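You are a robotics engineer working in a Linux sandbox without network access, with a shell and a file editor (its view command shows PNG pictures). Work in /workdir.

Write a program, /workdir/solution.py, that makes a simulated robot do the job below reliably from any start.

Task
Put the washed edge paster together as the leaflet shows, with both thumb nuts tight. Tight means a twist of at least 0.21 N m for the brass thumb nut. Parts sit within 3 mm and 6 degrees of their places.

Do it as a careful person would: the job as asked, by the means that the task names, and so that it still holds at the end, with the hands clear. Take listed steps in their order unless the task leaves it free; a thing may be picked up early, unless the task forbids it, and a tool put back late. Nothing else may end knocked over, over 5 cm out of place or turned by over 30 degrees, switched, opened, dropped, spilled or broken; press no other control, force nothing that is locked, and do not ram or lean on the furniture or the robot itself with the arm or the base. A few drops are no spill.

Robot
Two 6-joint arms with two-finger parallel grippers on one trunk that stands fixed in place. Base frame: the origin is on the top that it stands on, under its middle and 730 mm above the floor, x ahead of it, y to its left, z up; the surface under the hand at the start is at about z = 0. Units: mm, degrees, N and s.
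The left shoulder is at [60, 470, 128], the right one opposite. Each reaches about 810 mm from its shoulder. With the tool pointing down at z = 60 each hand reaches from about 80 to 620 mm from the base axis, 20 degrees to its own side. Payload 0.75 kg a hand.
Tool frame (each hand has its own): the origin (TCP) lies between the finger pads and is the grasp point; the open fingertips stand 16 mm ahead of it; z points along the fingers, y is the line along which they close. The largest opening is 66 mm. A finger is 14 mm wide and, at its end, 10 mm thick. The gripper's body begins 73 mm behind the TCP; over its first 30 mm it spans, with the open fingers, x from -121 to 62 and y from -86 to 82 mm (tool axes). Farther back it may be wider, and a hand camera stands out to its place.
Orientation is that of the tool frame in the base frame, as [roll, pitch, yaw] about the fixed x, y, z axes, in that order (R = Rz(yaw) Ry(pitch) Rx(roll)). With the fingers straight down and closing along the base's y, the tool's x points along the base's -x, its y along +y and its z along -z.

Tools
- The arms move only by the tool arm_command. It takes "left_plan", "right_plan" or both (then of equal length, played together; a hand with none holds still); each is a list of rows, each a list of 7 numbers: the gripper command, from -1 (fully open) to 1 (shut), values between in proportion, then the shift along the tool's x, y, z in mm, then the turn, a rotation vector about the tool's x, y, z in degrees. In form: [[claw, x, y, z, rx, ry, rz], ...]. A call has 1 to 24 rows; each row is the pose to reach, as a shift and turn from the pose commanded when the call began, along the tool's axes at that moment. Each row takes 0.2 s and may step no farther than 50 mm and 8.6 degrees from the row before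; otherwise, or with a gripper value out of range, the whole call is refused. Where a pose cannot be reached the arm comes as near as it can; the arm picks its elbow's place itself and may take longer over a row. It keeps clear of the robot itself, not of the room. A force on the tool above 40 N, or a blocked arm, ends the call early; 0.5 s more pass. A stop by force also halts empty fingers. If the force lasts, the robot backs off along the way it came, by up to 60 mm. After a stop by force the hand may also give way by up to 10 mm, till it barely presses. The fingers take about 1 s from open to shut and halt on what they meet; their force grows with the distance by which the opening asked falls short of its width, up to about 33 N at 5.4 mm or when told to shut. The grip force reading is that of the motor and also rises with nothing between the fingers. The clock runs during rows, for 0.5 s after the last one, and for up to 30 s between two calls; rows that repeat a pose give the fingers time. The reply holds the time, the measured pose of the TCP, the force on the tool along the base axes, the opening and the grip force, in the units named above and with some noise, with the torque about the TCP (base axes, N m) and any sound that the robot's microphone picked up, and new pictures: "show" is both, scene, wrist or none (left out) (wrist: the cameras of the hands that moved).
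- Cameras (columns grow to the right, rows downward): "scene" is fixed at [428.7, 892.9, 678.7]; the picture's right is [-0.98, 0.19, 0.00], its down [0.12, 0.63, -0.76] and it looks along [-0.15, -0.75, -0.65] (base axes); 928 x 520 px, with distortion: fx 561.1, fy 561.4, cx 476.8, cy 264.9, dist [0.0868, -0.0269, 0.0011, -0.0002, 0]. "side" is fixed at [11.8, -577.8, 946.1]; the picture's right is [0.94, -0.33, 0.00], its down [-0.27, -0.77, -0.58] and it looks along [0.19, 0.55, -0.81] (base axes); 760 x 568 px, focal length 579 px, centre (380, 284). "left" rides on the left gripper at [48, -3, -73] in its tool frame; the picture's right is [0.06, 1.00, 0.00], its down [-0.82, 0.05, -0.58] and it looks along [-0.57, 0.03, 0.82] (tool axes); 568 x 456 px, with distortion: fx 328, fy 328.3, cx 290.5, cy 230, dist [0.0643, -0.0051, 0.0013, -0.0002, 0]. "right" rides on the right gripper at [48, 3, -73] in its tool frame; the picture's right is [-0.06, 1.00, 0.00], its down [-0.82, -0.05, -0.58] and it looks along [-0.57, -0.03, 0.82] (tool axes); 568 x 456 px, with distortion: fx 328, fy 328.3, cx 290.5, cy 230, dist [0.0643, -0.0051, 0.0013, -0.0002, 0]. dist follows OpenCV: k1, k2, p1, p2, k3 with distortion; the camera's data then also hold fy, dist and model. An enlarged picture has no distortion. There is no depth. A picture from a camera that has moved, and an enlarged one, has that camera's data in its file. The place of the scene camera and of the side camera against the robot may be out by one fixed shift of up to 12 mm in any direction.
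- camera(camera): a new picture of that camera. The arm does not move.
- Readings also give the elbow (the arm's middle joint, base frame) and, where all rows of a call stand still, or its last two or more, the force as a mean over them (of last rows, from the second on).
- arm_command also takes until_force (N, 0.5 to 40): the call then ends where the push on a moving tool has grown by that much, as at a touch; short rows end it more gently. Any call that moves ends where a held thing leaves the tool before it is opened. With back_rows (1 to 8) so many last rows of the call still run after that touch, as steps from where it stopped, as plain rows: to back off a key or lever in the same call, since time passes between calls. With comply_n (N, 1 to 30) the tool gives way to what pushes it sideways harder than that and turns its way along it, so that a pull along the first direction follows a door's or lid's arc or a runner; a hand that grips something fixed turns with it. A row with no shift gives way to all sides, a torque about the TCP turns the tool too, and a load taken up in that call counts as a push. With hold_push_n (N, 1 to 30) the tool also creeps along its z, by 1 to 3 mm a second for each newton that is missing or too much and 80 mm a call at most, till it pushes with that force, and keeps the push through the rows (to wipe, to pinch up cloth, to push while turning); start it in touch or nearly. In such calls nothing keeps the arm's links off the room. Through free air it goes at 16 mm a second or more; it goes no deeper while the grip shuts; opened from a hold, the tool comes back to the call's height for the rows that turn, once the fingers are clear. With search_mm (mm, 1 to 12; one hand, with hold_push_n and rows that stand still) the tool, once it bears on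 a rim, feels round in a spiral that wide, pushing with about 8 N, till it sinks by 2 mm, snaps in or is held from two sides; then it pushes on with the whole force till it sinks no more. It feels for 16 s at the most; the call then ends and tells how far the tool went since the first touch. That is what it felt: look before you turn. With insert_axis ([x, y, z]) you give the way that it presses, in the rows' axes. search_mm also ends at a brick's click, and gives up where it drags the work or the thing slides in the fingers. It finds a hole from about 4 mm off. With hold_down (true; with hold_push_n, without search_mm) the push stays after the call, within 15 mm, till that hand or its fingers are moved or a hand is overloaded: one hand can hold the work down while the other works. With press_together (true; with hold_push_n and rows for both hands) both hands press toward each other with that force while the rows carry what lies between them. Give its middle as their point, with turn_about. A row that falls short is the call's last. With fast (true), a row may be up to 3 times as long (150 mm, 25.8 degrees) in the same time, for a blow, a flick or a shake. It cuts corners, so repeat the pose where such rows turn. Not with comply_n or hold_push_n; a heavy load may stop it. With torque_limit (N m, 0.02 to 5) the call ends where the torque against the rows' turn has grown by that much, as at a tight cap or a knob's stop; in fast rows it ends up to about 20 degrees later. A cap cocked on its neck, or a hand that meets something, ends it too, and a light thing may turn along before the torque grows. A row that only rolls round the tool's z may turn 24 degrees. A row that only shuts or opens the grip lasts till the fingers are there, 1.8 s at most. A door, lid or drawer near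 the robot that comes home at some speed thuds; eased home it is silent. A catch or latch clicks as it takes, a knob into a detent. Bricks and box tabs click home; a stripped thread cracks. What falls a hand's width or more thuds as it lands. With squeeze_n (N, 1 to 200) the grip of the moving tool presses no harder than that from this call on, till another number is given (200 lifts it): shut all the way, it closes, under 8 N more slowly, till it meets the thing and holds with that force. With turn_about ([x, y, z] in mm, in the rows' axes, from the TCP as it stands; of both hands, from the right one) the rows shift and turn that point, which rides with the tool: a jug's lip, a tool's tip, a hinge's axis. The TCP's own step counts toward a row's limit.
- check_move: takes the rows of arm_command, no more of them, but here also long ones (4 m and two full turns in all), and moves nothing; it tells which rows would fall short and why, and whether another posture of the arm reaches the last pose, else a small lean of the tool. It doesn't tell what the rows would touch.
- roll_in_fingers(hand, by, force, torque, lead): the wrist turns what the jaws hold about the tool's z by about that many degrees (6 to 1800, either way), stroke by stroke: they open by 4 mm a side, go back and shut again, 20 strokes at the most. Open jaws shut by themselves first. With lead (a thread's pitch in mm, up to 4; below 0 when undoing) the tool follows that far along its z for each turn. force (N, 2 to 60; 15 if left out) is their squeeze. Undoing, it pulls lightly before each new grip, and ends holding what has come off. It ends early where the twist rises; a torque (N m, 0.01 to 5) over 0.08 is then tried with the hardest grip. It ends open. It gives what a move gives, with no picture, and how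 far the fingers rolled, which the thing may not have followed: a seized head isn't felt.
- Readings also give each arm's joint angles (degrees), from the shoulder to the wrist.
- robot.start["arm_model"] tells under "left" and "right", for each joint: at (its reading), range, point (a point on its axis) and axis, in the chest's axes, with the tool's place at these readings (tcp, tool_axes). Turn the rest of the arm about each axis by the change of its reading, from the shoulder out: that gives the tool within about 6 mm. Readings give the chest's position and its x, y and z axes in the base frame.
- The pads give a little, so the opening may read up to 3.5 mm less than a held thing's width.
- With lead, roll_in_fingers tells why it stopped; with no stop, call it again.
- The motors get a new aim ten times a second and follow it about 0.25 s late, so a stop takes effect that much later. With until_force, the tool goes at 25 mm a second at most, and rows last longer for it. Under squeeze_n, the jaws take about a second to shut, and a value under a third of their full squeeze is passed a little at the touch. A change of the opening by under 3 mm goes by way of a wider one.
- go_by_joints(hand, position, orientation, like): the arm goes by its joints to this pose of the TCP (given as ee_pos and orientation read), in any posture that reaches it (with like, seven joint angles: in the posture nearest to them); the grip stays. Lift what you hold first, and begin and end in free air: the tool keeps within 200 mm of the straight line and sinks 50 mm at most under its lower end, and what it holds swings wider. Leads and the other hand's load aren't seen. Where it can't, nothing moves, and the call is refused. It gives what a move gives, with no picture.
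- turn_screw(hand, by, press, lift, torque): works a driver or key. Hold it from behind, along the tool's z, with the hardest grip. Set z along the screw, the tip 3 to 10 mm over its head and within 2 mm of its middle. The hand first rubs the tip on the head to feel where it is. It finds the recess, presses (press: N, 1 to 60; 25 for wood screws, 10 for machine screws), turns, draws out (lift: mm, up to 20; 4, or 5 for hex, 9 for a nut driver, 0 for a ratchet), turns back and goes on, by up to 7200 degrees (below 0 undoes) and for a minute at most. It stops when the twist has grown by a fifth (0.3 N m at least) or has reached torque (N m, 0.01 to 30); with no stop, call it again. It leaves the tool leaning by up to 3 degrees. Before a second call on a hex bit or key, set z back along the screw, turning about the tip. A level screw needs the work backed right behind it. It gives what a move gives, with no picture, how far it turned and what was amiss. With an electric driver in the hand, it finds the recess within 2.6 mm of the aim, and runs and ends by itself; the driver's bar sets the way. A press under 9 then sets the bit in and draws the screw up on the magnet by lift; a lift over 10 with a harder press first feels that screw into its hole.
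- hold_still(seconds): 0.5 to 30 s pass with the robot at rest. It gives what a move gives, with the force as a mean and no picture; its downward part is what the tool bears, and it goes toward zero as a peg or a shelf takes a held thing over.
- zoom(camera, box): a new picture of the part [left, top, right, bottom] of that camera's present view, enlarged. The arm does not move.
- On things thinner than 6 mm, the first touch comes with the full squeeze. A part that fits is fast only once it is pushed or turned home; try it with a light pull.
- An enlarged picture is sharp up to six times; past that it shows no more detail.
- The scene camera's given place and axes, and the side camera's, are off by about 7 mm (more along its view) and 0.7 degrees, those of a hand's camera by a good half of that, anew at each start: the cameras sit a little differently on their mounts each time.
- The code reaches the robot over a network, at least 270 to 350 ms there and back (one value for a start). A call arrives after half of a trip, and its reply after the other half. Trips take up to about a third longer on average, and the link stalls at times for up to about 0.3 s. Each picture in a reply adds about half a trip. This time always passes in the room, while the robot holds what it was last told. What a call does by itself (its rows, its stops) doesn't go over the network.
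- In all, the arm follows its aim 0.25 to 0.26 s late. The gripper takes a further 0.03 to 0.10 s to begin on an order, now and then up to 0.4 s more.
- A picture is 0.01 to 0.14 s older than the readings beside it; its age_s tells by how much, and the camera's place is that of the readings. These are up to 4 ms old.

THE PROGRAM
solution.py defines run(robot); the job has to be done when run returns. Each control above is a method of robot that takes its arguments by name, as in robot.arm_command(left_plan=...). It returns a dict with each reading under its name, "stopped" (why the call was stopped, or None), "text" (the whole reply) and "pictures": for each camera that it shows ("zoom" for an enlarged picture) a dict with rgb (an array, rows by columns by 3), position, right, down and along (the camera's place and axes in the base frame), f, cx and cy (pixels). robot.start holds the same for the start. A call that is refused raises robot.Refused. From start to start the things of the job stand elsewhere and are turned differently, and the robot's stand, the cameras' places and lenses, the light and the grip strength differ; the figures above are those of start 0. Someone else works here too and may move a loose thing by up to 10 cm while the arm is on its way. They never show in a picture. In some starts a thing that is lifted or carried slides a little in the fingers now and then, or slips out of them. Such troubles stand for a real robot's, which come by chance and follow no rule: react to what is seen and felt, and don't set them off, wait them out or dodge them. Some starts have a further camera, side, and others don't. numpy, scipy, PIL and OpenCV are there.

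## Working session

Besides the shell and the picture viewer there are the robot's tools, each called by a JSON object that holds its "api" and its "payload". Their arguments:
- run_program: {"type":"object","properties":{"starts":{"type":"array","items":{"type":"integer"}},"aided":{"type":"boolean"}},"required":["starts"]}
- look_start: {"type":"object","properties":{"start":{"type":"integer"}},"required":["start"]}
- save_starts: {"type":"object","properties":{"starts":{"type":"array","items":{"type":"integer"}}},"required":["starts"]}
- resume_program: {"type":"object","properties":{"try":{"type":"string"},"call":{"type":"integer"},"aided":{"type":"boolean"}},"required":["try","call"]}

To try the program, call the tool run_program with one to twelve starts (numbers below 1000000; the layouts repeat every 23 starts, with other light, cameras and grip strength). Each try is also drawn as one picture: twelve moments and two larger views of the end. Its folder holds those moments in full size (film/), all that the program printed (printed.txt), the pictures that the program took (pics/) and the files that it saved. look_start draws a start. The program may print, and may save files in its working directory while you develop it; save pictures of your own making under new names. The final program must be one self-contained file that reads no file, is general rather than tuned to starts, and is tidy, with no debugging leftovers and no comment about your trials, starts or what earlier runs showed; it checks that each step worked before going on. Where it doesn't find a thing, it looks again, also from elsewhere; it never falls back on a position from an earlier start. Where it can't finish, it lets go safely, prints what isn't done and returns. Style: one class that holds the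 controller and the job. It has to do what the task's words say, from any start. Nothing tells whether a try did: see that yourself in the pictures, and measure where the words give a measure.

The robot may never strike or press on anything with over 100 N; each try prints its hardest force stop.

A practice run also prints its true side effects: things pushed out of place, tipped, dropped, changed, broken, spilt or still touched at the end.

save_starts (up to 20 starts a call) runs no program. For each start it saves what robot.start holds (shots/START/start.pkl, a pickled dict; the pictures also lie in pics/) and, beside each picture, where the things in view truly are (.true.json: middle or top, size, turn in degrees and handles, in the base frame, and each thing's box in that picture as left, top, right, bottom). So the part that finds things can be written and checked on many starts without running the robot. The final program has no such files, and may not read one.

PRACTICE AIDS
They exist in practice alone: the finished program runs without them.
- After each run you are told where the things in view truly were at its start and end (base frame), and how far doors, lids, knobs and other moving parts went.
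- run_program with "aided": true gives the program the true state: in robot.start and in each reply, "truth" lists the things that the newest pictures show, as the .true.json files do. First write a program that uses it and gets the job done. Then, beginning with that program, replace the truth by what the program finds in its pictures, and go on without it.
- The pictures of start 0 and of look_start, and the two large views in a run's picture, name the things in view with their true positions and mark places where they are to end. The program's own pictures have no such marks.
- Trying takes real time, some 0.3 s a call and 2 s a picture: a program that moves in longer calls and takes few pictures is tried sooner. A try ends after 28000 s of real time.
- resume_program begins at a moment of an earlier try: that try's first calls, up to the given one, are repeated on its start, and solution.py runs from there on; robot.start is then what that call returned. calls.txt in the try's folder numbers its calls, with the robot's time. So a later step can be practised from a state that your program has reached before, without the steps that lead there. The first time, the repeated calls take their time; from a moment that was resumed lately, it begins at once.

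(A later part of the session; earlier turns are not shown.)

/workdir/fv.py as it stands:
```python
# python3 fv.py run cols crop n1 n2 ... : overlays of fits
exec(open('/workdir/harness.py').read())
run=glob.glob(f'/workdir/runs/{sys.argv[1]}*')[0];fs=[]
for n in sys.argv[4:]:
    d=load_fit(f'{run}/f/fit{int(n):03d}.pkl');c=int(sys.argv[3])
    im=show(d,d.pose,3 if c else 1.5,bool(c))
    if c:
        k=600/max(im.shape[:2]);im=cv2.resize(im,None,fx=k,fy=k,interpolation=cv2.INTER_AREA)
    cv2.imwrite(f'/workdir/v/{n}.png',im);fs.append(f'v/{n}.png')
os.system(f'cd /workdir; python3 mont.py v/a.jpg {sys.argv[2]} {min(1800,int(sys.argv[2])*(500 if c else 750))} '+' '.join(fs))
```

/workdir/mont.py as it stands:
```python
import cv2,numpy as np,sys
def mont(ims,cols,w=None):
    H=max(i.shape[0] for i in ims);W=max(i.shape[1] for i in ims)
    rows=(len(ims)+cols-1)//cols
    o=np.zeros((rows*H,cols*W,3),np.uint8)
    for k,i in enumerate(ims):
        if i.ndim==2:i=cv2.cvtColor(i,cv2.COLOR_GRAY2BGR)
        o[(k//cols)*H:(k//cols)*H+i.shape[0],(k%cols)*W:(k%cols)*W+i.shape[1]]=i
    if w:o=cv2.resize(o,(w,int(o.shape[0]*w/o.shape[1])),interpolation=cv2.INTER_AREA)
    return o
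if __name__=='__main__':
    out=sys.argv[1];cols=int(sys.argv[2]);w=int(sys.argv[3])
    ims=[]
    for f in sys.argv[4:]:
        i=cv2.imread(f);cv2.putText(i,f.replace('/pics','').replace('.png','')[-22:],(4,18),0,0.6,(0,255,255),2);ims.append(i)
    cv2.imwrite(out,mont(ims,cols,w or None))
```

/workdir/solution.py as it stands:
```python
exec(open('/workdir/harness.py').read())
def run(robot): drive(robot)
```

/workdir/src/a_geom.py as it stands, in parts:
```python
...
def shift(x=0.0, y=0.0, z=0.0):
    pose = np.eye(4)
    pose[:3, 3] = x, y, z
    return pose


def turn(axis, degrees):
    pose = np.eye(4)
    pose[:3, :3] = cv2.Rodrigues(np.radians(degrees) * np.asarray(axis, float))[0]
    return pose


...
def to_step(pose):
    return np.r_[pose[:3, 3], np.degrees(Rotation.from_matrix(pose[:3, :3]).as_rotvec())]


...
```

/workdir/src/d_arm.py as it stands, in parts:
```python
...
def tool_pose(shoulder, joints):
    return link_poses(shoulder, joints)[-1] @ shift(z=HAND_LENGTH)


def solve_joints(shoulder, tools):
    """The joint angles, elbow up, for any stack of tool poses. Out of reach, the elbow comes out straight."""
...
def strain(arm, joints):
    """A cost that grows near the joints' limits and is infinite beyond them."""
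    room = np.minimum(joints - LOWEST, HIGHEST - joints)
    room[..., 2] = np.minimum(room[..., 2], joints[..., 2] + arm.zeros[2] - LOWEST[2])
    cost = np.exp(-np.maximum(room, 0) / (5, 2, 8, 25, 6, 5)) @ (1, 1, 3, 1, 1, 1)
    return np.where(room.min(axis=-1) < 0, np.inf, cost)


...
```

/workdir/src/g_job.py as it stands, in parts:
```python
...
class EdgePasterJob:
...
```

View /workdir/v/a.jpg

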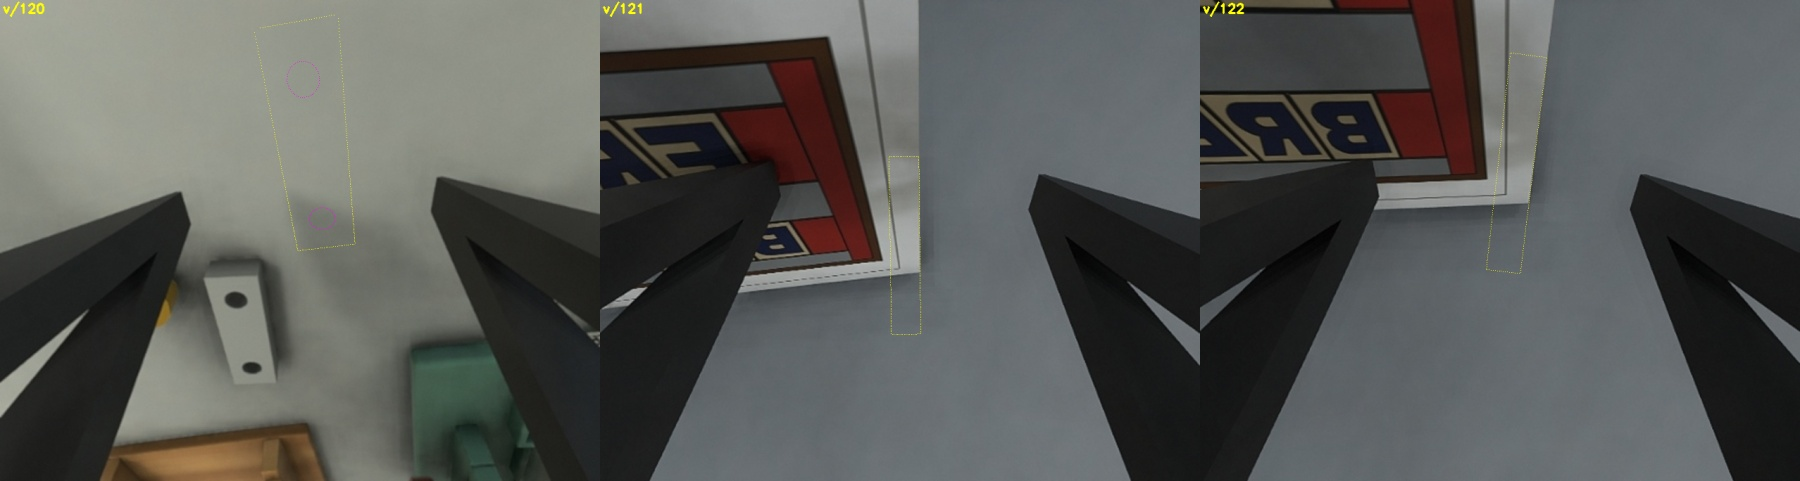

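```bash
cd /workdir; grep -v "SAID.*stops so far: [0-9]*, the hardest at [0-9]* N$" runs/032_start59/log.txt | cut -c1-170 | sed -n '/steel roller: .* hand/,$p' | head -130
```

```text
steel roller: right hand, cost 7.4, to the table
[64]  steel roller: 0.77 of 400 [-0.  -0.  -1.3  0.  -0.7 -0.3]
  at the part [ 0.3  0.3 -0.9 -0.1 -0.1 -0.1]
  closed to 15.3 on 16
    z 47.2 miss [-0.9  0.5 -4.5 -0.2  0.5 -0.4]
[65][66]  held steel roller: 0.79 of 338 [ 0.8 -0.  -0.8 -0.   0.5  0.1] 15.3
[67][68]  held steel roller: 0.78 of 336 [ 0.1  0.  -0.2 -0.   0.2  0. ] 15.3
    z 28.0 miss [ 0.2 -0.3  0.6  0.1  0.   0. ]
    z 23.0 miss [ 0.7  0.   2.1  0.2 -0.1  0. ]
    z 18.5 miss [ 1.1  1.4  5.8  0.5 -0.3  0.1]
== call 154 t=388.2 steel roller
steel roller: right hand, cost 0.8, to the frame
[69]  steel roller: 0.55 of 400 [ 1.1  0.6 -3.4 -0.   0.1 -0.2]
  at the part [-0.1  0.8 -1.6  0.2 -0.1  0.3]
  closed to 35.3 on 36
    z 38.7 miss [-1.2 -1.6 -3.  -0.5  0.4 -0.1]
[70][71]  held steel roller: 0.82 of 400 [  1.5  -0.1 -13.   -0.2  -5.1  -0.5] 35.3
  vantage [0, 13, 11, 5, 27, 8, 5]
[72][73]  held steel roller: 0.83 of 400 [-0.  -0.   0.1 -0.1 -0.2  0.1] 35.3
[74][75]  frame: 0.69 of 184 [ 0.3 -0.5  0.   0.1 -0.   0.1]
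    z 157.9 miss [-1.  -0.5 -1.  -0.1  0.1  0.3]
    z 77.0 miss [ 0.1 -0.8 -1.6 -0.5  0.   0. ]
[76][77]  held steel roller: 0.83 of 400 [ 0.   0.1 -0.  -0.   0.  -0. ] 35.3
[78][79]  frame: 0.86 of 400 [ 0.7 -0.2  0.3  0.1  0.  -0.2]
    z 69.3 miss [-0.4 -0.6 -2.2 -0.3  0.  -0.1]
    lining up [-0.3 -0.4  2.8] [-0.3  0.  -0.1]
    lining up [-0.3 -0.5  3. ] [-0.3  0.  -0.1]
    lining up [-0.3 -0.6  3.2] [-0.3  0.  -0.1]
    lining up [-0.3 -0.6  3.3] [-0.3  0.  -0.1]
    lining up [-0.1 -0.6  3.4] [-0.2 -0.  -0.1]
    dip 4.5 0.0 z 64.3 [-0.8 -1.5 -4.5 -1.   0.5 -0.2]
    z 51.3 miss [-0.3 -0.6  7.6 -0.1 -0.  -0.1]
    dip 4 0 z 56.0 [-0.3 -0.5  3.4 -0.3  0.  -0.1]
    dip 4 4 z 56.4 [-0.3 -0.2  3.  -0.6 -0.1  0.4]
    dip 6 5 z 56.4 [-0.3  0.1  2.7 -0.7 -0.1  0.6]
    dip 7 0 z 56.1 [-0.3  0.1  2.9 -0.9 -0.1  0.6]
    z 77.3 miss [-0.  -0.4 -6.1 -0.7  0.4  0.2]
[80][81]  held steel roller: 0.82 of 400 [ 0.   0.  -0.  -0.1 -0.2  0.1] 35.3
[82][83]  frame: 0.90 of 400 [-0.2 -0.3  0.4  0.1  0.   0. ]
    z 69.4 miss [ 0.1 -1.1 -0.6 -0.3  0.3  0. ]
    lining up [ 0.1 -1.1  4.4] [-0.3  0.3  0. ]
    lining up [ 1.1 -0.3  4. ] [-0.1 -0.2 -0.1]
    lining up [-1.   0.1  3.1] [-0.   0.3  0.3]
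    lining up [0.3 0.1 2.9] [ 0.  -0.1  0.2]
    dip 4.5 0.0 z 64.4 [ 0.4 -1.2 -4.4 -0.8  0.3  0.2]
    z 51.4 miss [ 0.4 -0.9  7.5 -0.1  0.   0.2]
    dip 4 0 z 55.9 [ 0.4 -0.9  3.5 -0.1  0.   0.2]
    dip 4 4 z 56.4 [ 0.3 -0.8  2.8 -0.5  0.   0.5]
    dip 6 5 z 56.2 [ 0.5 -0.5  2.9 -0.8  0.   0.9]
    dip 7 0 z 56.1 [ 0.5 -0.5  3.  -0.9  0.1  0.9]
    z 77.4 miss [-0.6  0.  -5.8 -0.6  0.3  0.2]
[84][85]  held steel roller: 0.85 of 400 [-0.  -0.   0.  -0.1 -0.1  0. ] 35.3
[86][87]  frame: 0.89 of 400 [-0.   0.1  0.4  0.1  0.  -0. ]
    z 69.4 miss [-1.5 -0.2 -2.9 -0.5  0.2 -0.1]
    lining up [-1.3  0.1  2.1] [-0.5  0.2 -0.1]
    lining up [-0.4  0.   1. ] [-0.3  0.1 -0.2]
    dip 4.5 0.0 z 64.4 [-0.2 -0.5 -3.1 -0.6  0.4 -0.1]
    z 51.4 miss [-0.5 -2.   8.  -0.6  0.2  0.1]
    dip 4 0 z 56.4 [-0.4 -2.   3.2 -0.8  0.3  0. ]
    dip 4 4 z 56.6 [-0.4 -1.8  3.  -1.1  0.3  0.2]
    dip 6 5 z 56.5 [-0.5 -1.6  2.9 -1.4  0.3  0.3]
    dip 7 0 z 56.4 [-0.5 -1.5  3.  -1.4  0.4  0.3]
    z 77.4 miss [-0.3 -0.5 -5.4 -0.7  0.3  0. ]
[88][89]  held steel roller: 0.80 of 400 [ 0.1 -0.   0.  -0.1  1.1  0. ] 35.2
[90][91]  frame: 0.91 of 400 [ 0.1 -0.   0.3  0.1  0.  -0. ]
    z 69.3 miss [ 0.  -0.7 -3.1 -0.5  0.1  0. ]
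    lining up [ 0.2 -0.4  1.9] [-0.5  0.1  0. ]
    lining up [ 0.3 -0.   0.2] [-0.3 -0.  -0. ]
    lining up [ 0.4 -0.1  0.4] [-0.3 -0.  -0. ]
    lining up [-0.2 -0.6 -0.8] [-0.4  0.  -0. ]
    lining up [-1.  -0.4  0.9] [-0.3  0.4  0. ]
    dip 4.5 0.0 z 64.3 [ 2.5  0.6 -3.4 -0.5  0.3 -0.3]
    z 51.3 miss [ 0.7  1.   8.   0.5 -0.1 -0. ]
    dip 4 0 z 56.3 [ 0.9  1.   2.8  0.4 -0.1 -0. ]
    dip 4 4 z 56.1 [ 0.9  1.3  3.   0.1 -0.2  0.1]
    dip 6 5 z 56.1 [ 0.9  1.6  3.3 -0.3 -0.1  0.5]
    dip 7 0 z 56.4 [ 1.1  1.7  3.  -0.3  0.   0.5]
Trouble: the steel roller does not go in.
  frame again: [np.float32(0.58)] [-1.   0.6 -0.2  0.1 -0.1  0.1]
[92][93]  held steel roller: 0.74 of 384 [ 0.8  0.   2.6 -0.1 -6.4  0.3] 35.2
    z 24.7 miss [ 1.6  1.5  5.5  0.5 -0.1  0.2]
    z 19.7 miss [ 2.6  3.5  9.9  1.2 -0.8  0.2]
   SAID 247 stops so far: 1, the hardest at 40 N stopped in row 6 (right hand): the force on the tool passed its limit at 40 N (the readings are from after the stop); the
Trouble: the right hand was stopped: stopped in row 6 (right hand): the force on the tool passed its limit at 40 N (the readings are from after the stop); the commanded p
[94][95]  held steel roller: 0.80 of 362 [-0.8 -0.  -0.4  0.  -5.8  0.1] 35.2
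    z 24.7 miss [ 1.3  1.6  4.8  0.3 -0.3  0.5]
    z 19.7 miss [ 2.   2.6  9.4  0.7 -0.8  0.4]
   SAID 255 stops so far: 2, the hardest at 48 N stopped in row 6 (right hand): the force on the tool passed its limit at 48 N (the readings are from after the stop); the
Trouble: the right hand was stopped: stopped in row 6 (right hand): the force on the tool passed its limit at 48 N (the readings are from after the stop); the commanded p
[96][97]  held steel roller: 0.78 of 354 [ 0.1  0.  -0.4  0.1 -5.8 -0.1] 35.2
    z 24.7 miss [0.6 0.9 4.9 0.2 0.  0.4]
    z 19.7 miss [ 1.5  1.8  9.7  0.5 -0.6  0.9]
   SAID 263 stops so far: 3, the hardest at 48 N stopped in row 6 (right hand): the force on the tool passed its limit at 44 N (the readings are from after the stop); the
Trouble: the right hand was stopped: stopped in row 6 (right hand): the force on the tool passed its limit at 44 N (the readings are from after the stop); the commanded p
[98][99]  held steel roller: 0.74 of 334 [-0.5  0.   0.5  0.1 -7.2  0. ] 35.2
    z 24.7 miss [ 1.   2.7  5.1  0.4 -0.1  0.4]
    z 19.7 miss [ 1.9  3.4  9.3  0.7 -1.1  0.5]
   SAID 271 stops so far: 4, the hardest at 48 N stopped in row 6 (right hand): the force on the tool passed its limit at 40 N (the readings are from after the stop); the
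Trouble: the right hand was stopped: stopped in row 6 (right hand): the force on the tool passed its limit at 40 N (the readings are from after the stop); the commanded p
[100][101]  held steel roller: 0.82 of 327 [ 0.2 -0.  -0.2  0.  -6.2  0.1] 35.3
    z 24.7 miss [ 0.8  2.3  5.   0.2 -0.4  0.5]
    z 19.7 miss [ 2.2  3.2  9.5  0.8 -1.2  0.5]
    z 15.2 miss [ 3.   4.6 13.3  1.4 -1.4  0.5]
== call 282 t=626.8 steel roller
steel roller: right hand, cost 0.8, to the frame
[102]  steel roller: 0.55 of 400 [ 1.9 -0.5  0.6 -0.   0.1 -0.1]
  at the part [ 0.6  0.6 -0.9 -0.1 -0.   0.3]
  closed to 35.3 on 36
    z 39.4 miss [-0.9 -1.9 -3.3 -0.5  0.2  0. ]
[103][104]  held steel roller: 0.84 of 400 [  1.5  -0.1 -12.4  -0.2  -5.   -0.4] 35.3
  vantage [0, 14, 10, 5, 27, 8, 5]
[105][106]  held steel roller: 0.84 of 400 [-0.1  0.   1.  -0.  -1.6  0.4] 35.2
[107][108]  frame: 0.66 of 190 [ 0.5 -0.2  0.   0.  -0.   0.1]
    z 157.9 miss [-0.7 -0.9 -0.9  0.1  0.1  0.3]
    z 77.0 miss [ 0.6 -1.1 -1.4 -0.5 -0.  -0.1]
[109][110]  held steel roller: 0.78 of 399 [-0.   0.   0.1  0.  -0.  -0. ] 35.2
[111][112]  frame: 0.88 of 400 [ 0.5 -0.4  0.4  0.1  0.  -0.2]
    z 69.4 miss [ 0.1 -0.5  0.3 -0.3  0.3 -0.1]
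    lining up [ 0.1 -0.5  5.3] [-0.3  0.3 -0.1]
    lining up [-0.2 -0.3  0.1] [-0.2  0.3 -0. ]
    lining up [-0.3 -0.2 -0.1] [-0.2  0.3  0. ]
    lining up [-0.4  0.2  0.1] [-0.   0.3 -0. ]
    lining up [-0.6  0.3  0.2] [0.  0.3 0. ]
    dip 4.5 0.0 z 64.4 [-0.2 -1.4 -5.2 -1.   0.5  0. ]
    z 51.4 miss [-0.2 -0.8  7.5 -0.  -0.   0. ]
    dip 4 0 z 55.9 [-0.1 -0.9  2.7  0.  -0.1  0. ]
    dip 4 4 z 55.7 [-0.  -0.8  2.7 -0.2 -0.1  0.1]
    dip 6 5 z 55.4 [ 0.  -0.7  3.  -0.4 -0.2  0.4]
    dip 7 0 z 55.4 [ 0.  -0.6  3.  -0.3 -0.3  0.4]
    z 77.4 miss [-1.3 -0.4 -5.5 -0.5  0.3  0.2]
```

```bash
cd /workdir; cut -c1-150 runs/032_start56/log.txt | sed -n '/keeper plate: .* hand/,$p' | grep -v "lining up\|    z " | head -150
```

```text
keeper plate: right hand, cost 1.2, to the frame
[135]  keeper plate: 0.97 of 364 [-0.4 -0.7 -0.9  0.3  0.   0.1]
  at the part [ 0.8 -0.8 -0.   0.3  0.3 -0.2]
  closed to 20.8 on 22
[136][137]  held keeper plate: 0.83 of 303 [-1.2 -0.1  0.8  0.  -0.6  0.1] 20.8
  vantage [14, 0, 1, 0, 15, 46]
[138][139]  held keeper plate: 0.76 of 303 [-0.   0.1  0.1  0.  -0.1  0.1] 20.8
[140][141]  frame: 0.69 of 297 [-0.3  0.4  0.1  0.  -0.   0.2]
[142][143]  held keeper plate: 0.89 of 303 [ 1.4 -0.  -1.7  0.   0.6 -0.1] 20.8
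[144][145]  frame: 0.73 of 222 [-0.  -0.4  0.  -0.  -0.  -0.1]
    dip 4.5 0.0 z 131.0 [-0.3 -0.  -3.7 -0.6  0.4  0.1]
== call 432 t=892.1 keeper plate
[146][147]  frame: 0.67 of 352 [ 0.2 -0.2  0.3 -0.   0.  -0. ]
[148][149]  seated keeper plate: 0.89 of 318 [-0.   0.  -0.  -0.1  0.6  0.2]
== call 435 t=895.0 keeper plate
keeper plate: left hand, cost 5.6, to the frame
   SAID 438 left hand out of reach, approached as far as the arm can: row 4 (row 4: the arm would meet the robot's body; short by 4.0 mm and 0.0 degre
[150]  keeper plate: 0.93 of 364 [ 0.9 -0.9  1.3 -0.1 -0.   0.1]
  at the part [ 1.8 -0.3 -6.9  0.1 -0.2  0.4]
  closed to 20.7 on 22
[151][152]  held keeper plate: 0.73 of 258 [-0.7  0.   0.1 -0.1  0.7  0.1] 20.7
  vantage [53]
[153][154]  held keeper plate: 0.90 of 261 [ 0.8  0.1  0.5  0.  -3.6 -0.1] 20.7
[155][156]  frame: 0.84 of 400 [ 0.3  0.2  0.1 -0.   0.  -0.2]
[157][158]  held keeper plate: 0.86 of 262 [ 0.1 -0.   0.  -0.1 -0.3  0. ] 20.7
[159][160]  frame: 0.83 of 400 [-0.2 -0.2 -0.  -0.   0.  -0. ]
    dip 4.5 0.0 z 119.0 [-0.7  1.6  5.1  2.   0.3 -0.3]
    dip 4 3.5 z 119.0 [-1.   3.5  6.7  3.7  0.7  0.1]
    dip 4.5 0.0 z 119.0 [-0.4  0.6  6.   1.8  0.3 -0.1]
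    dip 4 3.5 z 119.0 [-0.5  1.1  7.1  3.2  0.5  0.1]
    dip 4.5 0.0 z 119.0 [0.2 0.8 5.9 1.8 0.1 0.1]
    dip 4 3.5 z 119.0 [-0.2  1.7  6.8  3.1  0.4  0.2]
[161][162]  held keeper plate: 0.84 of 262 [ 0.2 -0.  -0.1 -0.1 -0.5 -0. ] 20.7
[163][164]  frame: 0.83 of 400 [ 0.1 -0.1  0.1 -0.   0.  -0. ]
    dip 4.5 0.0 z 119.2 [-0.1  0.6  5.9  1.9  0.7  0.2]
    dip 4 3.5 z 119.2 [-0.2  3.   6.5  3.6  1.   0.4]
    dip 4.5 0.0 z 119.2 [-0.5  0.3  6.1  1.6  0.4  0. ]
    dip 4 3.5 z 119.2 [-1.1  1.2  6.3  3.5  0.7  0.1]
    dip 4.5 0.0 z 119.2 [ 0.1  1.1  5.8  2.2  0.4 -0.1]
    dip 4 3.5 z 119.2 [-0.7  3.3  5.9  3.9  0.8  0. ]
[165][166]  held keeper plate: 0.82 of 263 [ 0.  -0.  -0.  -0.1 -0.1 -0. ] 20.7
[167][168]  frame: 0.83 of 400 [-0.3  0.1  0.2 -0.   0.  -0. ]
    dip 4.5 0.0 z 119.2 [-0.8  0.6  5.4  1.8  0.4  0. ]
    dip 4 3.5 z 119.2 [-1.5  3.4  6.4  3.5  0.8  0.2]
    dip 4.5 0.0 z 119.2 [-0.5  0.8  6.3  2.   0.4 -0.1]
    dip 4 3.5 z 119.2 [-1.   2.3  6.7  3.7  0.8  0.3]
    dip 4.5 0.0 z 119.2 [-0.3  1.5  5.4  1.6  0.3  0. ]
    dip 4 3.5 z 119.2 [-0.8  3.   6.9  3.1  0.6  0.1]
[169][170]  held keeper plate: 0.80 of 264 [ 0.1 -0.  -0.  -0.1 -0.2  0. ] 20.7
[171][172]  frame: 0.85 of 400 [ 0.1  0.1  0.2 -0.   0.   0. ]
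    dip 4.5 0.0 z 119.2 [0.  0.9 4.9 2.  0.3 0.2]
    dip 4 3.5 z 119.2 [-0.4  1.9  6.   3.5  0.6  0.5]
    dip 4.5 0.0 z 119.2 [-0.1  2.4  5.6  1.7  0.1  0.1]
    dip 4 3.5 z 119.2 [-0.8  5.2  6.5  3.4  0.5  0.5]
    dip 4.5 0.0 z 119.2 [-0.5  1.5  5.4  1.8  0.4 -0.1]
    dip 4 3.5 z 119.2 [-0.5  2.8  6.   3.3  0.7  0.1]
Trouble: the keeper plate does not go in.
  frame again: [np.float32(0.8), np.float32(0.8)] [ 0.3 -0.  -0.2  0.2 -0.1  0.1]
[173][174]  held keeper plate: 0.81 of 265 [-0.3  0.2  1.   0.2 -1.  -0.3] 20.7
== call 587 t=1153.3 keeper plate
keeper plate: left hand, cost 5.5, to the frame
[175]  keeper plate: 0.94 of 364 [-1.   2.4  0.2 -0.  -0.  -1.4]
  at the part [ 2.1 -0.5 -7.4  0.  -0.2 -0.1]
  closed to 20.9 on 22
[176][177]  held keeper plate: 0.73 of 257 [-0.8  0.   0.2 -0.1  0.6  0.2] 20.9
  vantage [51]
   SAID 600 stopped in row 11 (left hand): the held thing left the tool; the commanded pose is now the measured one
Trouble: the left hand was stopped: stopped in row 11 (left hand): the held thing left the tool; the commanded pose is now the measured one.
== call 601 t=1187.0 keeper plate
  keeper plate: 0.53@[74. 23. 36.] 0.17@[380. 113.  -0.] 0.11@[371. 123.  11.]
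  keeper plate: 0.73@[ 482. -116.    0.] 0.67@[ 668. -314.   11.] 0.50@[75. 24. 36.]
Trouble: no hand can take the keeper plate to its place.
== call 629 t=1231.1 keeper plate
  keeper plate: 0.29@[ 458. -259.    0.] 0.22@[ 441. -256.   36.] 0.21@[ 444. -257.   11.]
  keeper plate: 0.59@[ 678. -245.   -0.] 0.57@[687. 139.  11.] 0.50@[686. 146.   1.]
Trouble: no hand can take the keeper plate to its place.
== call 668 t=1298.0 keeper plate
  keeper plate: 0.45@[354. -62.  11.] 0.41@[342. -55.   0.]
  keeper plate: 0.64@[338. -51.   0.] 0.44@[ 687. -284.   11.] 0.40@[ 429. -354.   11.]
Trouble: no hand can take the keeper plate to its place.
== call 694 t=1343.5 keeper plate
  keeper plate: 0.59@[84. 15. 36.] 0.51@[69. 47. 11.] 0.43@[61. 39.  0.]
keeper plate: right hand, cost 8.0, to the frame
[178]  keeper plate: 0.44 of 196 [ 0.3 -0.1 -7.5 -0.   4.7 -0.1]
Trouble: the keeper plate is not where it was.
== call 717 t=1405.7 keeper plate
  keeper plate: 0.57@[78. 21. 36.] 0.28@[69.  9.  0.] 0.27@[60. 33. 11.]
keeper plate: right hand, cost 8.1, to the frame
[179]  keeper plate: 0.45 of 164 [-1.5 -0.   0.6  0.1  6.2 -0.1]
  at the part [-0.8 -0.1 -0.8  0.  -0.  -0.4]
  closed to 11.0 on 22
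Trouble: the fingers missed the keeper plate.
== call 737 t=1465.2 keeper plate
  keeper plate: 0.78@[75. 13. 37.] 0.52@[61. 38. 10.] 0.22@[69.  9. -0.]
keeper plate: left hand, cost 8.2, to the frame
[180]  keeper plate: 0.93 of 258 [-0.5 -0.7 -0.8 -0.3  1.4  0. ]
  at the part [ 0.3 -0.8  0.2  0.3  0.4  0.4]
  closed to 20.7 on 22
[181][182]  held keeper plate: 0.88 of 337 [-1.1  0.1 -0.3  0.4 -0.3 -0.3] 20.7
  vantage [17, 13, 15, 64]
[183][184]  held keeper plate: 0.75 of 341 [ 1.   0.1  0.7 -0.2 -4.4  0.3] 20.6
[185][186]  frame: 0.81 of 316 [-0.2 -0.3 -0.1 -0.1  0.   0. ]
[187][188]  held keeper plate: 0.81 of 339 [-0.  -0.1 -0.   0.   0.1  0.1] 20.6
[189][190]  frame: 0.89 of 330 [-0.3 -0.2  0.3 -0.   0.  -0.1]
    dip 4.5 0.0 z 119.3 [-0.1 -0.2 -1.1  0.1  0.1 -0.1]
    dip 4 3.5 z 119.3 [ 0.1  1.  -6.6  1.   0.3  0. ]
== call 774 t=1548.8 keeper plate
[191][192]  frame: 0.88 of 400 [0.1 0.1 0.  0.  0.  0. ]
[193][194]  seated keeper plate: 0.87 of 353 [-0.1  0.   0.4  0.4  0.  -0.2]
== call 777 t=1551.7 keeper plate
== call 777 t=1551.7 thumb nut
thumb nut: right hand, cost 0.1, to the frame
[195]  thumb nut: 0.78 of 318 [ 0.4 -0.5 -0.7 -0.   0.1 -2.9]
  at the part [ 0.3  0.7 -1.3 -0.1 -0.   0.2]
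  closed to 26.6 on 27.5
[196][197]  held thumb nut: 0.86 of 236 [ 0.3  0.  -0.6  0.2 -0.7  0. ] 26.6
  vantage [56]
[198][199]  held thumb nut: 0.77 of 239 [ 0.1 -0.1  0.1 -0.3 -0.2  0. ] 26.6
[200][201]  frame: 0.89 of 274 [-0.   0.7  0.1  0.   0.   0. ]
[202][203]  held thumb nut: 0.74 of 240 [ 0.  -0.  -0.  -0.2 -0.4  0. ] 26.6
[204][205]  frame: 0.89 of 262 [ 0.2 -0.2  0.3  0.   0.  -0. ]
    dip 4.5 0.0 z 119.2 [ 0.4  0.8 -0.7 -0.6  0.5 -0. ]
    dip 4 3.5 z 119.2 [ 2.   2.4 -0.8 -0.5  0.3  0.4]
    dip 4.5 0.0 z 119.2 [-0.4 -0.5 -0.7 -0.2  0.6  0.1]
    dip 4 3.5 z 119.2 [ 1.8  2.3 -0.8  0.1  0.4  0.5]
    dip 4.5 0.0 z 119.2 [ 0.1 -0.3 -4.9 -0.9  0.7 -0. ]
== call 814 t=1621.1 thumb nut
[206][207]  frame: 0.84 of 400 [-0.   0.1  0.4  0.  -0.   0.1]
[208][209]  seated thumb nut: 0.72 of 318 [-0.3 -0.7 -0.5 -1.4  0.5 -0.3]
== call 817 t=1623.8 thumb nut
[210][211]  frame: 0.83 of 319 [-0.1 -0.1  0.5 -0.   0.  -0. ]
    at the nut [ 0.1 -0.1 19.3]
    at the nut [ 0.9 -0.1  7.5]
    at the nut [1.  0.2 5.2]
    at the nut [0.9 0.4 1.6]
    at the nut [ 0.7 -0.4 -0.1]
    wrist 159 twist 0.02 foot 112.4
    at the nut [-0.3  0.8  1. ]
    at the nut [-0.3  0.8  1. ]
    wrist 159 twist 0.02 foot 111.1
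    at the nut [0.9 1.  2. ]
    at the nut [0.9 1.1 2. ]
    wrist 159 twist 0.03 foot 109.8
    at the nut [0.7 1.  2.1]
    at the nut [0.3 0.5 1.4]
    wrist 159 twist 0.06 foot 108.4
    at the nut [0.3 0.8 1.7]
    at the nut [1.3 1.2 0.8]
    wrist 31 twist 0.08 foot 107.1
    wrist 159 twist 0.06 foot 107.1
```

```bash
cd /workdir; export OMP_NUM_THREADS=1 OPENBLAS_NUM_THREADS=1; python3 fv.py 032_start56 3 0 150 151 157 159; cp v/a.jpg v/b.jpg;  python3 fv.py 032_start59 3 0 64 65 67 69 70 76; python3 mont.py v/c.jpg 1 1800 v/b.jpg v/a.jpg; grep -n "^44[0-9] \|^45[0-5] " runs/032_start56/replies.txt | grep -v truth | cut -c1-160; sed -n 17,36p runs/032_start59/log.txt | grep keeper
```

```text
767:440 arm_command t=917.9 left pos=[91.2, 23.2, 61.5] F=[-0.7, 0.7, 2.6] op=35.9 gf=0.1 stop=None 
769:441 arm_command t=919.3 left pos=[91.6, 22.4, 57.2] F=[-0.7, 0.2, 2.5] op=35.9 gf=0.0 stop=None 
771:442 arm_command t=920.7 left pos=[92.3, 24.2, 28.1] F=[0.0, -0.5, 3.4] op=35.9 gf=0.0 stop=None 
773:443 arm_command t=921.8 left pos=[90.2, 24.6, 22.6] F=[0.2, 0.6, 2.3] op=35.9 gf=0.0 stop=None 
775:444 arm_command t=923.1 left pos=[91.7, 23.2, 22.0] F=[-0.2, 0.4, 2.8] op=35.9 gf=0.0 stop=None 
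777:445 arm_command t=924.8 left pos=[91.7, 22.6, 22.0] F=[0.2, -1.2, 3.9] op=20.7 gf=33.1 stop=None 
779:446 arm_command t=927.2 left pos=[94.3, 21.9, 55.3] F=[1.1, -0.9, -5.1] op=20.7 gf=33.2 stop=None 
782:448 arm_command t=933.6 left pos=[163.9, -2.3, 176.8] F=[-1.9, 7.2, -1.5] op=20.7 gf=32.9 stop=None 
784:449 arm_command t=938.3 left pos=[242.7, -7.6, 182.4] F=[-2.3, 10.9, -3.3] op=20.7 gf=33.0 stop=None 
787:451 arm_command t=940.5 left pos=[243.5, -7.4, 183.8] F=[2.5, -13.5, 1.1] op=20.7 gf=32.8 stop=None 
789:452 arm_command t=941.8 left pos=[243.9, -6.7, 168.5] F=[2.2, -13.7, 1.5] op=20.7 gf=32.7 stop=None 
792:454 arm_command t=944.9 left pos=[244.2, -5.8, 159.4] F=[-0.2, -1.2, 2.4] op=20.7 gf=32.3 stop=None 
794:455 arm_command t=945.9 left pos=[244.2, -6.1, 159.0] F=[-0.3, -0.2, 2.8] op=20.7 gf=33.4 stop=None 
  keeper plate: 0.84@[ 558. -134.    0.] 0.80@[151. -64.   0.] 0.71@[ 179. -197.   -0.]
  keeper plate: 0.80@[151. -64.   0.] 0.71@[ 179. -197.   -0.] 0.30@[543. 280.   0.]
```

View /workdir/v/c.jpg

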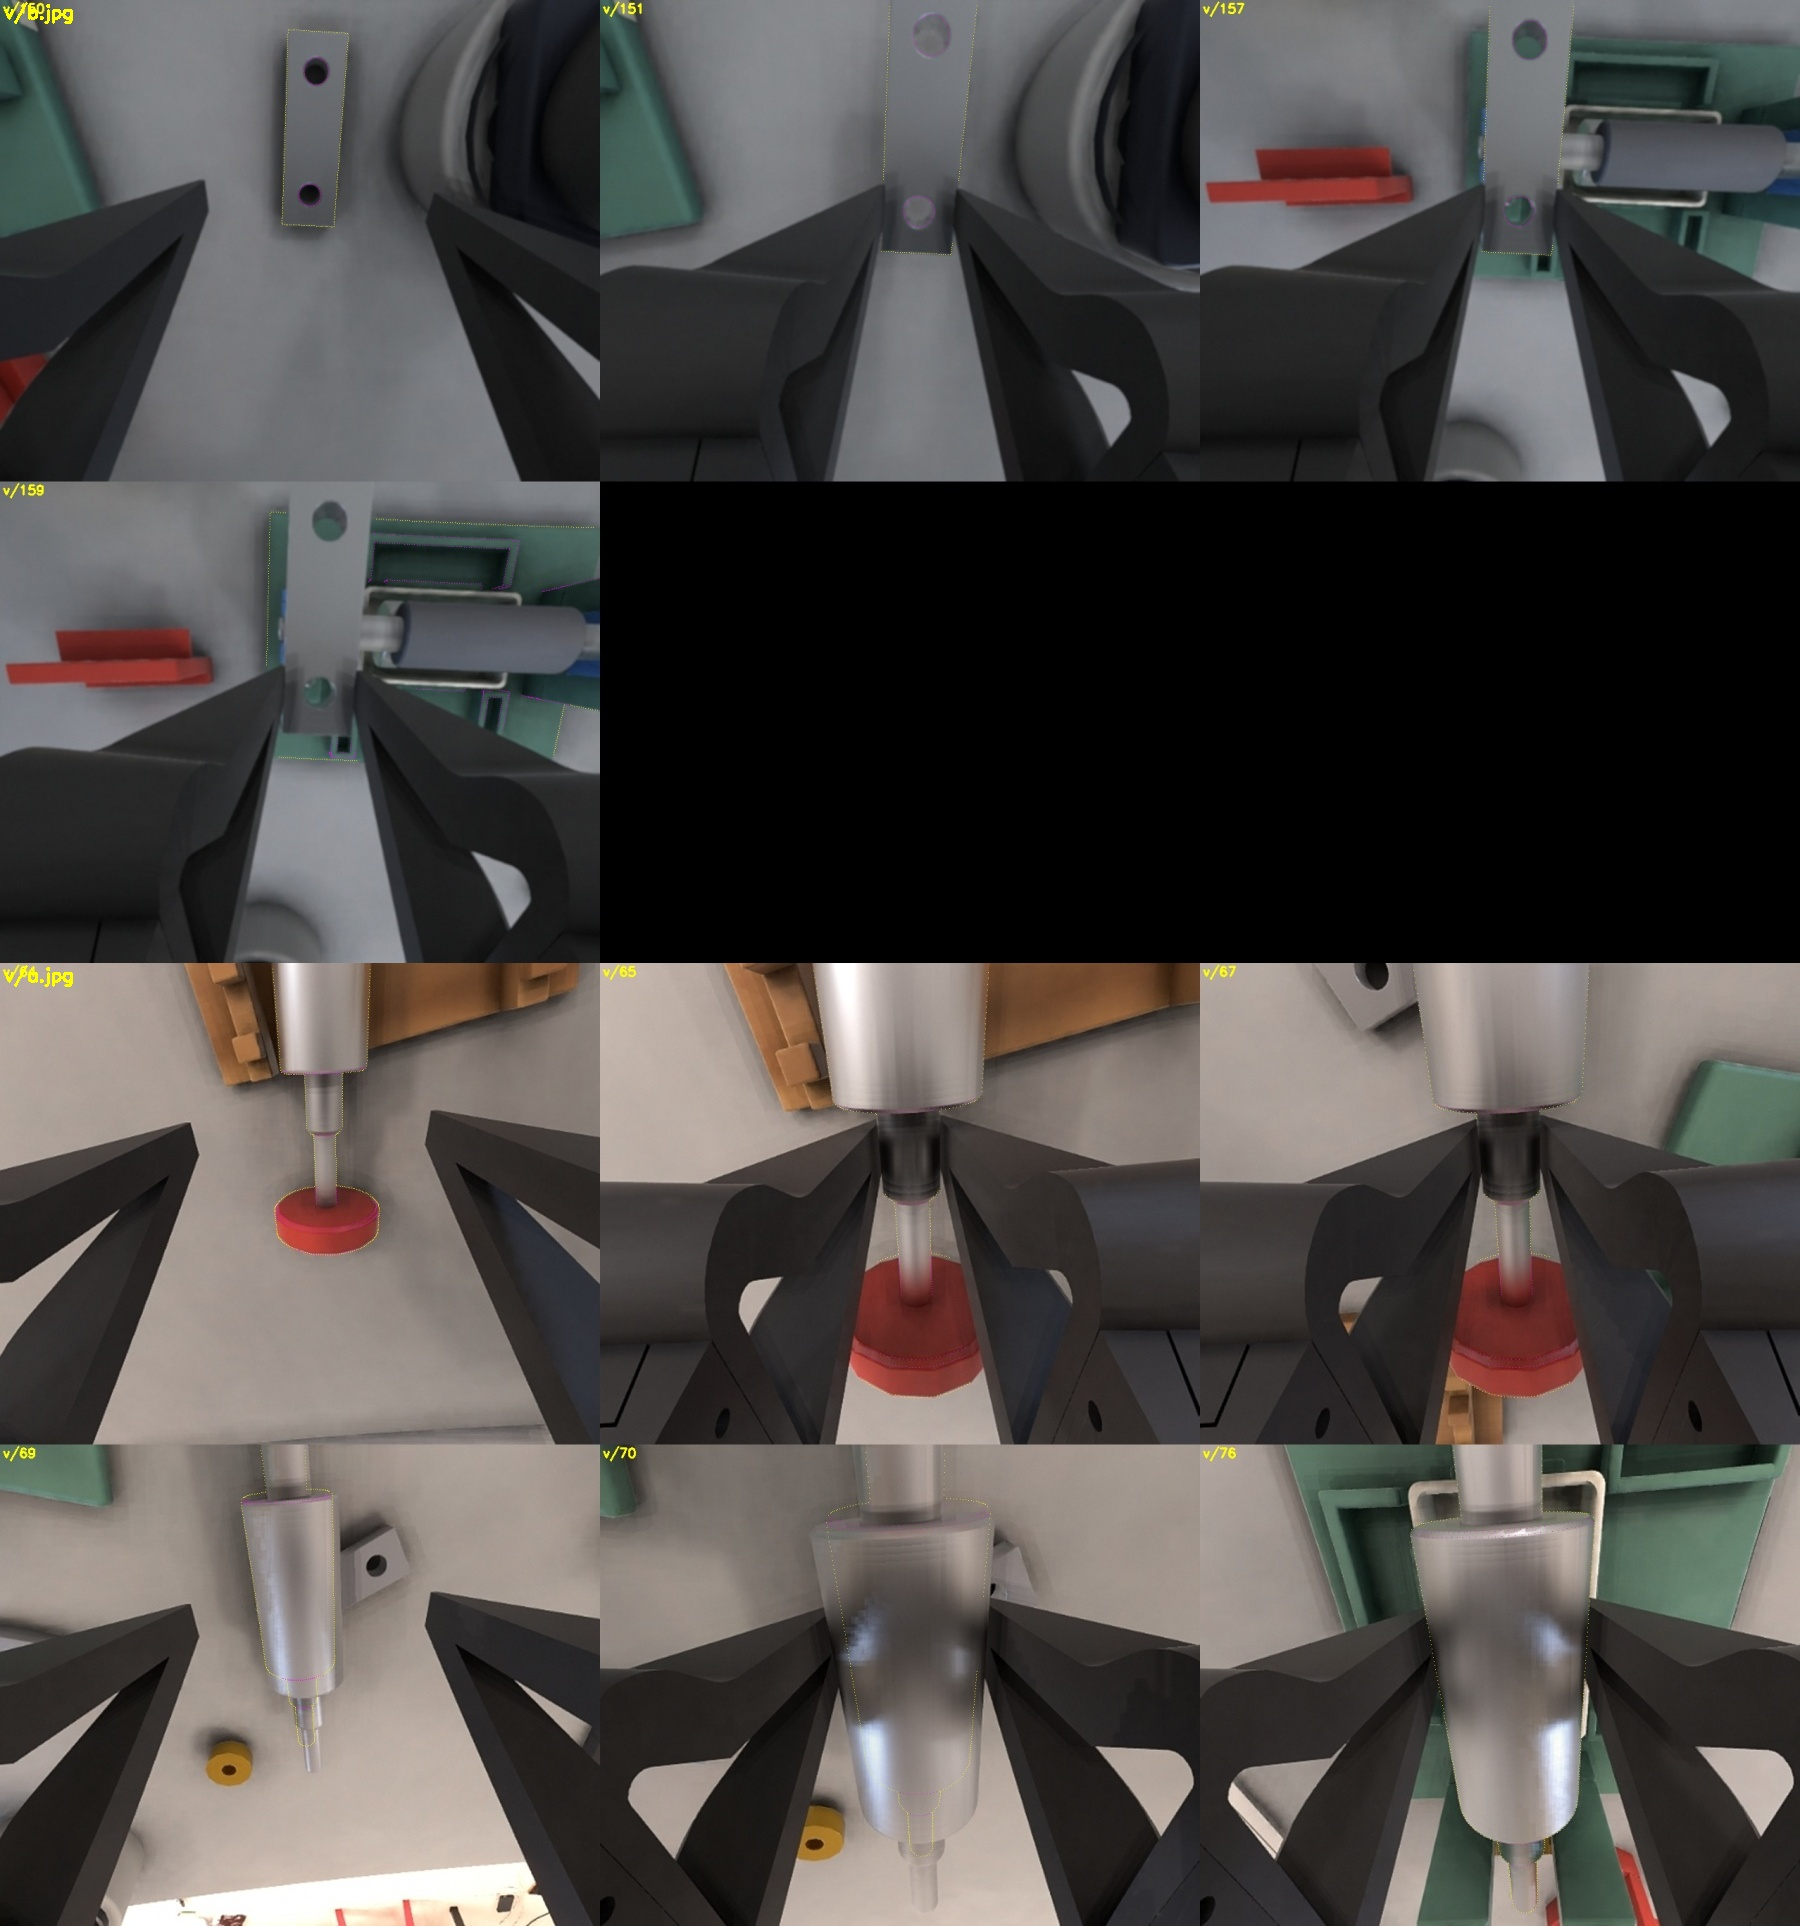

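```bash
cd /workdir; cat > e2.py <<'E'
exec(open('/workdir/harness.py').read())
import re
def run(robot):
    job=EdgePasterJob(robot);rng=np.random.default_rng(int(abs(robot.start['left_ee_pos'][0]*10)));out=[];t0=time.time()
    while len(out)<700 and time.time()-t0<420:
        arm=job.arms[rng.integers(2)];side=np.sign(arm.drawn_shoulder[1,3])
        if rng.random()<.55:
            r,b=rng.uniform(115,230),rng.uniform(-130,40)*side;p=arm.drawn_shoulder[:2,3]+r*np.array([np.cos(np.radians(b)),np.sin(np.radians(b))])
        else:
            r,b=rng.uniform(60,170),rng.uniform(-60,110)*side;p=r*np.array([np.cos(np.radians(b)),np.sin(np.radians(b))])
        a=rng.uniform(0,360);R=turn(Z,a)@turn(Y,rng.choice([0,rng.uniform(0,45)]))@turn(Z,rng.uniform(0,360))@DOWN
        zs=np.linspace(220,20,21);tools=np.array([shift(*p,z)@R for z in zs]);q=solve_joints(arm.drawn_shoulder,tools)
        ok=np.isfinite(strain(arm,q))
        if not ok[-1] or ok.sum()<8:continue
        tools=tools[ok];q=q[ok];claw=float(rng.choice([-1,0,0.5]))
        start=tool_pose(arm.drawn_shoulder,arm.aim);back=inv(start)
        path=[tool_pose(arm.drawn_shoulder,arm.aim+(q[0]-arm.aim)*k/4) for k in(1,2,3)]+list(tools)
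        try:r=robot.check_move(**{arm.hand+'_plan':[[claw]+to_step(back@T).tolist() for T in path]})
        except robot.Refused as e:
            if len(out)<5:print('REF',e)
            continue
        if len(out)<4:print(r['text'][:900])
        out.append((arm.hand,claw,np.array(path),r['text']))
    pickle.dump(out,open('cm.pkl','wb'));print(len(out),time.time()-t0)
E
cp e2.py solution.py
```

```text
(no output)
```

{"api": "run_program", "payload": {"starts": [49,52], "aided": true}}

```text
start 49: the program ran to its end; ended at 237 s after 700 calls; force stops 0; side effects: none; picture: runs/033_start49/film.png
truly, at the start (base frame, mm): edge paster frame middle [352.0, -127.0, 59.0], turned -91.0 degrees; white paste trough middle [153.0, -108.0, 13.0], turned -71.0 degrees; brass bearing middle [242.0, 84.0, 12.0], turned -27.0 degrees; blue bearing middle [78.0, 45.0, 17.0], turned -41.0 degrees; keeper plate middle [160.0, -260.0, 6.0], turned 82.0 degrees; brass bearing middle [288.0, 200.0, 12.0], turned -165.0 degrees; blue bearing middle [229.0, 9.0, 17.0], turned -44.0 degrees; keeper plate middle [194.0, -436.0, 6.0], turned -2.0 degrees; steel paste roller middle [296.0, -487.0, 21.0], turned 100.0 degrees; grey rubber roller middle [483.0, -434.0, 15.0], turned -93.0 degrees; red paste wiper middle [445.0, 308.0, 38.0], turned 25.0 degrees; yellow feed table middle [233.0, 335.0, 39.0], turned -111.0 degrees; brass thumb nut middle [204.0, -341.0, 9.0], turned -1.0 degrees; brass thumb nut middle [208.0, -540.0, 9.0], turned -155.0 degrees; letter a block middle [323.0, 486.0, 14.0], turned -90.0 degrees; letter h block middle [323.0, 548.0, 14.0], turned -82.0 degrees
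truly, at the end (base frame, mm): edge paster frame middle [352.0, -127.0, 59.0], turned -91.0 degrees; white paste trough middle [153.0, -108.0, 13.0], turned -71.0 degrees; brass bearing middle [242.0, 84.0, 12.0], turned -27.0 degrees; blue bearing middle [78.0, 45.0, 17.0], turned -41.0 degrees; keeper plate middle [160.0, -260.0, 6.0], turned 82.0 degrees; brass bearing middle [288.0, 200.0, 12.0], turned -165.0 degrees; blue bearing middle [229.0, 9.0, 17.0], turned -44.0 degrees; keeper plate middle [194.0, -436.0, 6.0], turned -2.0 degrees; steel paste roller middle [296.0, -487.0, 21.0], turned 100.0 degrees; grey rubber roller middle [483.0, -434.0, 15.0], turned -93.0 degrees; red paste wiper middle [445.0, 308.0, 38.0], turned 25.0 degrees; yellow feed table middle [233.0, 335.0, 39.0], turned -111.0 degrees; brass thumb nut middle [204.0, -341.0, 9.0], turned -1.0 degrees; brass thumb nut middle [208.0, -540.0, 9.0], turned -155.0 degrees; letter a block middle [323.0, 486.0, 14.0], turned -90.0 degrees; letter h block middle [323.0, 548.0, 14.0], turned -82.0 degrees
left hand would fall short: row 16, 17, 18, 19, 20, 21, 22, 23, 24 (row 16: the arm would meet the robot's body; short by 6.0 mm and 0.0 degrees; no clear posture reaches the last pose from here)
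every row is in reach
left hand would fall short: row 20, 21, 22, 23, 24 (row 20: the arm would meet the robot's body; short by 12.0 mm and 0.0 degrees; no clear posture reaches the last pose from here; it does with the tool turned by [15.0, 26.0, 0.0] degrees about the base axes)
every row is in reach
700 221.41328024864197

start 52: the program ran to its end; ended at 243 s after 700 calls; force stops 0; side effects: none; picture: runs/033_start52/film.png
truly, at the start (base frame, mm): edge paster frame middle [312.0, -50.0, 59.0], turned -90.0 degrees; white paste trough middle [160.0, 123.0, 13.0], turned -143.0 degrees; brass bearing middle [440.0, 164.0, 12.0], turned -172.0 degrees; blue bearing middle [177.0, 226.0, 17.0], turned 125.0 degrees; keeper plate middle [160.0, -268.0, 6.0], turned 131.0 degrees; brass bearing middle [248.0, 275.0, 12.0], turned -68.0 degrees; blue bearing middle [162.0, 370.0, 17.0], turned 110.0 degrees; keeper plate middle [194.0, -424.0, 6.0], turned -100.0 degrees; steel paste roller middle [405.0, -339.0, 34.0], turned -94.0 degrees; grey rubber roller middle [453.0, -103.0, 15.0], turned -71.0 degrees; red paste wiper middle [397.0, 257.0, 38.0], turned -147.0 degrees; yellow feed table middle [293.0, 426.0, 39.0], turned -101.0 degrees; brass thumb nut middle [237.0, -205.0, 9.0], turned -24.0 degrees; brass thumb nut middle [134.0, -144.0, 9.0], turned 133.0 degrees; leaflet middle [624.0, -50.0, 133.0], turned -90.0 degrees; roller cradle middle [441.0, -331.0, 18.0], turned -94.0 degrees
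truly, at the end (base frame, mm): edge paster frame middle [312.0, -50.0, 59.0], turned -90.0 degrees; white paste trough middle [160.0, 123.0, 13.0], turned -143.0 degrees; brass bearing middle [440.0, 164.0, 12.0], turned -172.0 degrees; blue bearing middle [177.0, 226.0, 17.0], turned 125.0 degrees; keeper plate middle [160.0, -268.0, 6.0], turned 131.0 degrees; brass bearing middle [248.0, 275.0, 12.0], turned -68.0 degrees; blue bearing middle [162.0, 370.0, 17.0], turned 110.0 degrees; keeper plate middle [194.0, -424.0, 6.0], turned -100.0 degrees; steel paste roller middle [405.0, -339.0, 34.0], turned -94.0 degrees; grey rubber roller middle [453.0, -103.0, 15.0], turned -71.0 degrees; red paste wiper middle [397.0, 257.0, 38.0], turned -147.0 degrees; yellow feed table middle [293.0, 426.0, 39.0], turned -101.0 degrees; brass thumb nut middle [237.0, -205.0, 9.0], turned -24.0 degrees; brass thumb nut middle [134.0, -144.0, 9.0], turned 133.0 degrees; leaflet middle [624.0, -50.0, 133.0], turned -90.0 degrees; roller cradle middle [441.0, -331.0, 18.0], turned -94.0 degrees
every row is in reach
every row is in reach
left hand would fall short: row 16, 17, 18, 19, 20, 21, 22, 23, 24 (row 16: the arm would meet the robot's body; short by 5.0 mm and 0.0 degrees; no clear posture reaches the last pose from here)
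left hand would fall short: row 20, 21, 22, 23, 24 (row 20: the arm would meet the robot's body; short by 10.0 mm and 0.0 degrees; no clear posture reaches the last pose from here; it does with the tool turned by [-13.0, -1.0, -8.0] degrees about the base axes)
700 221.9483823776245
```

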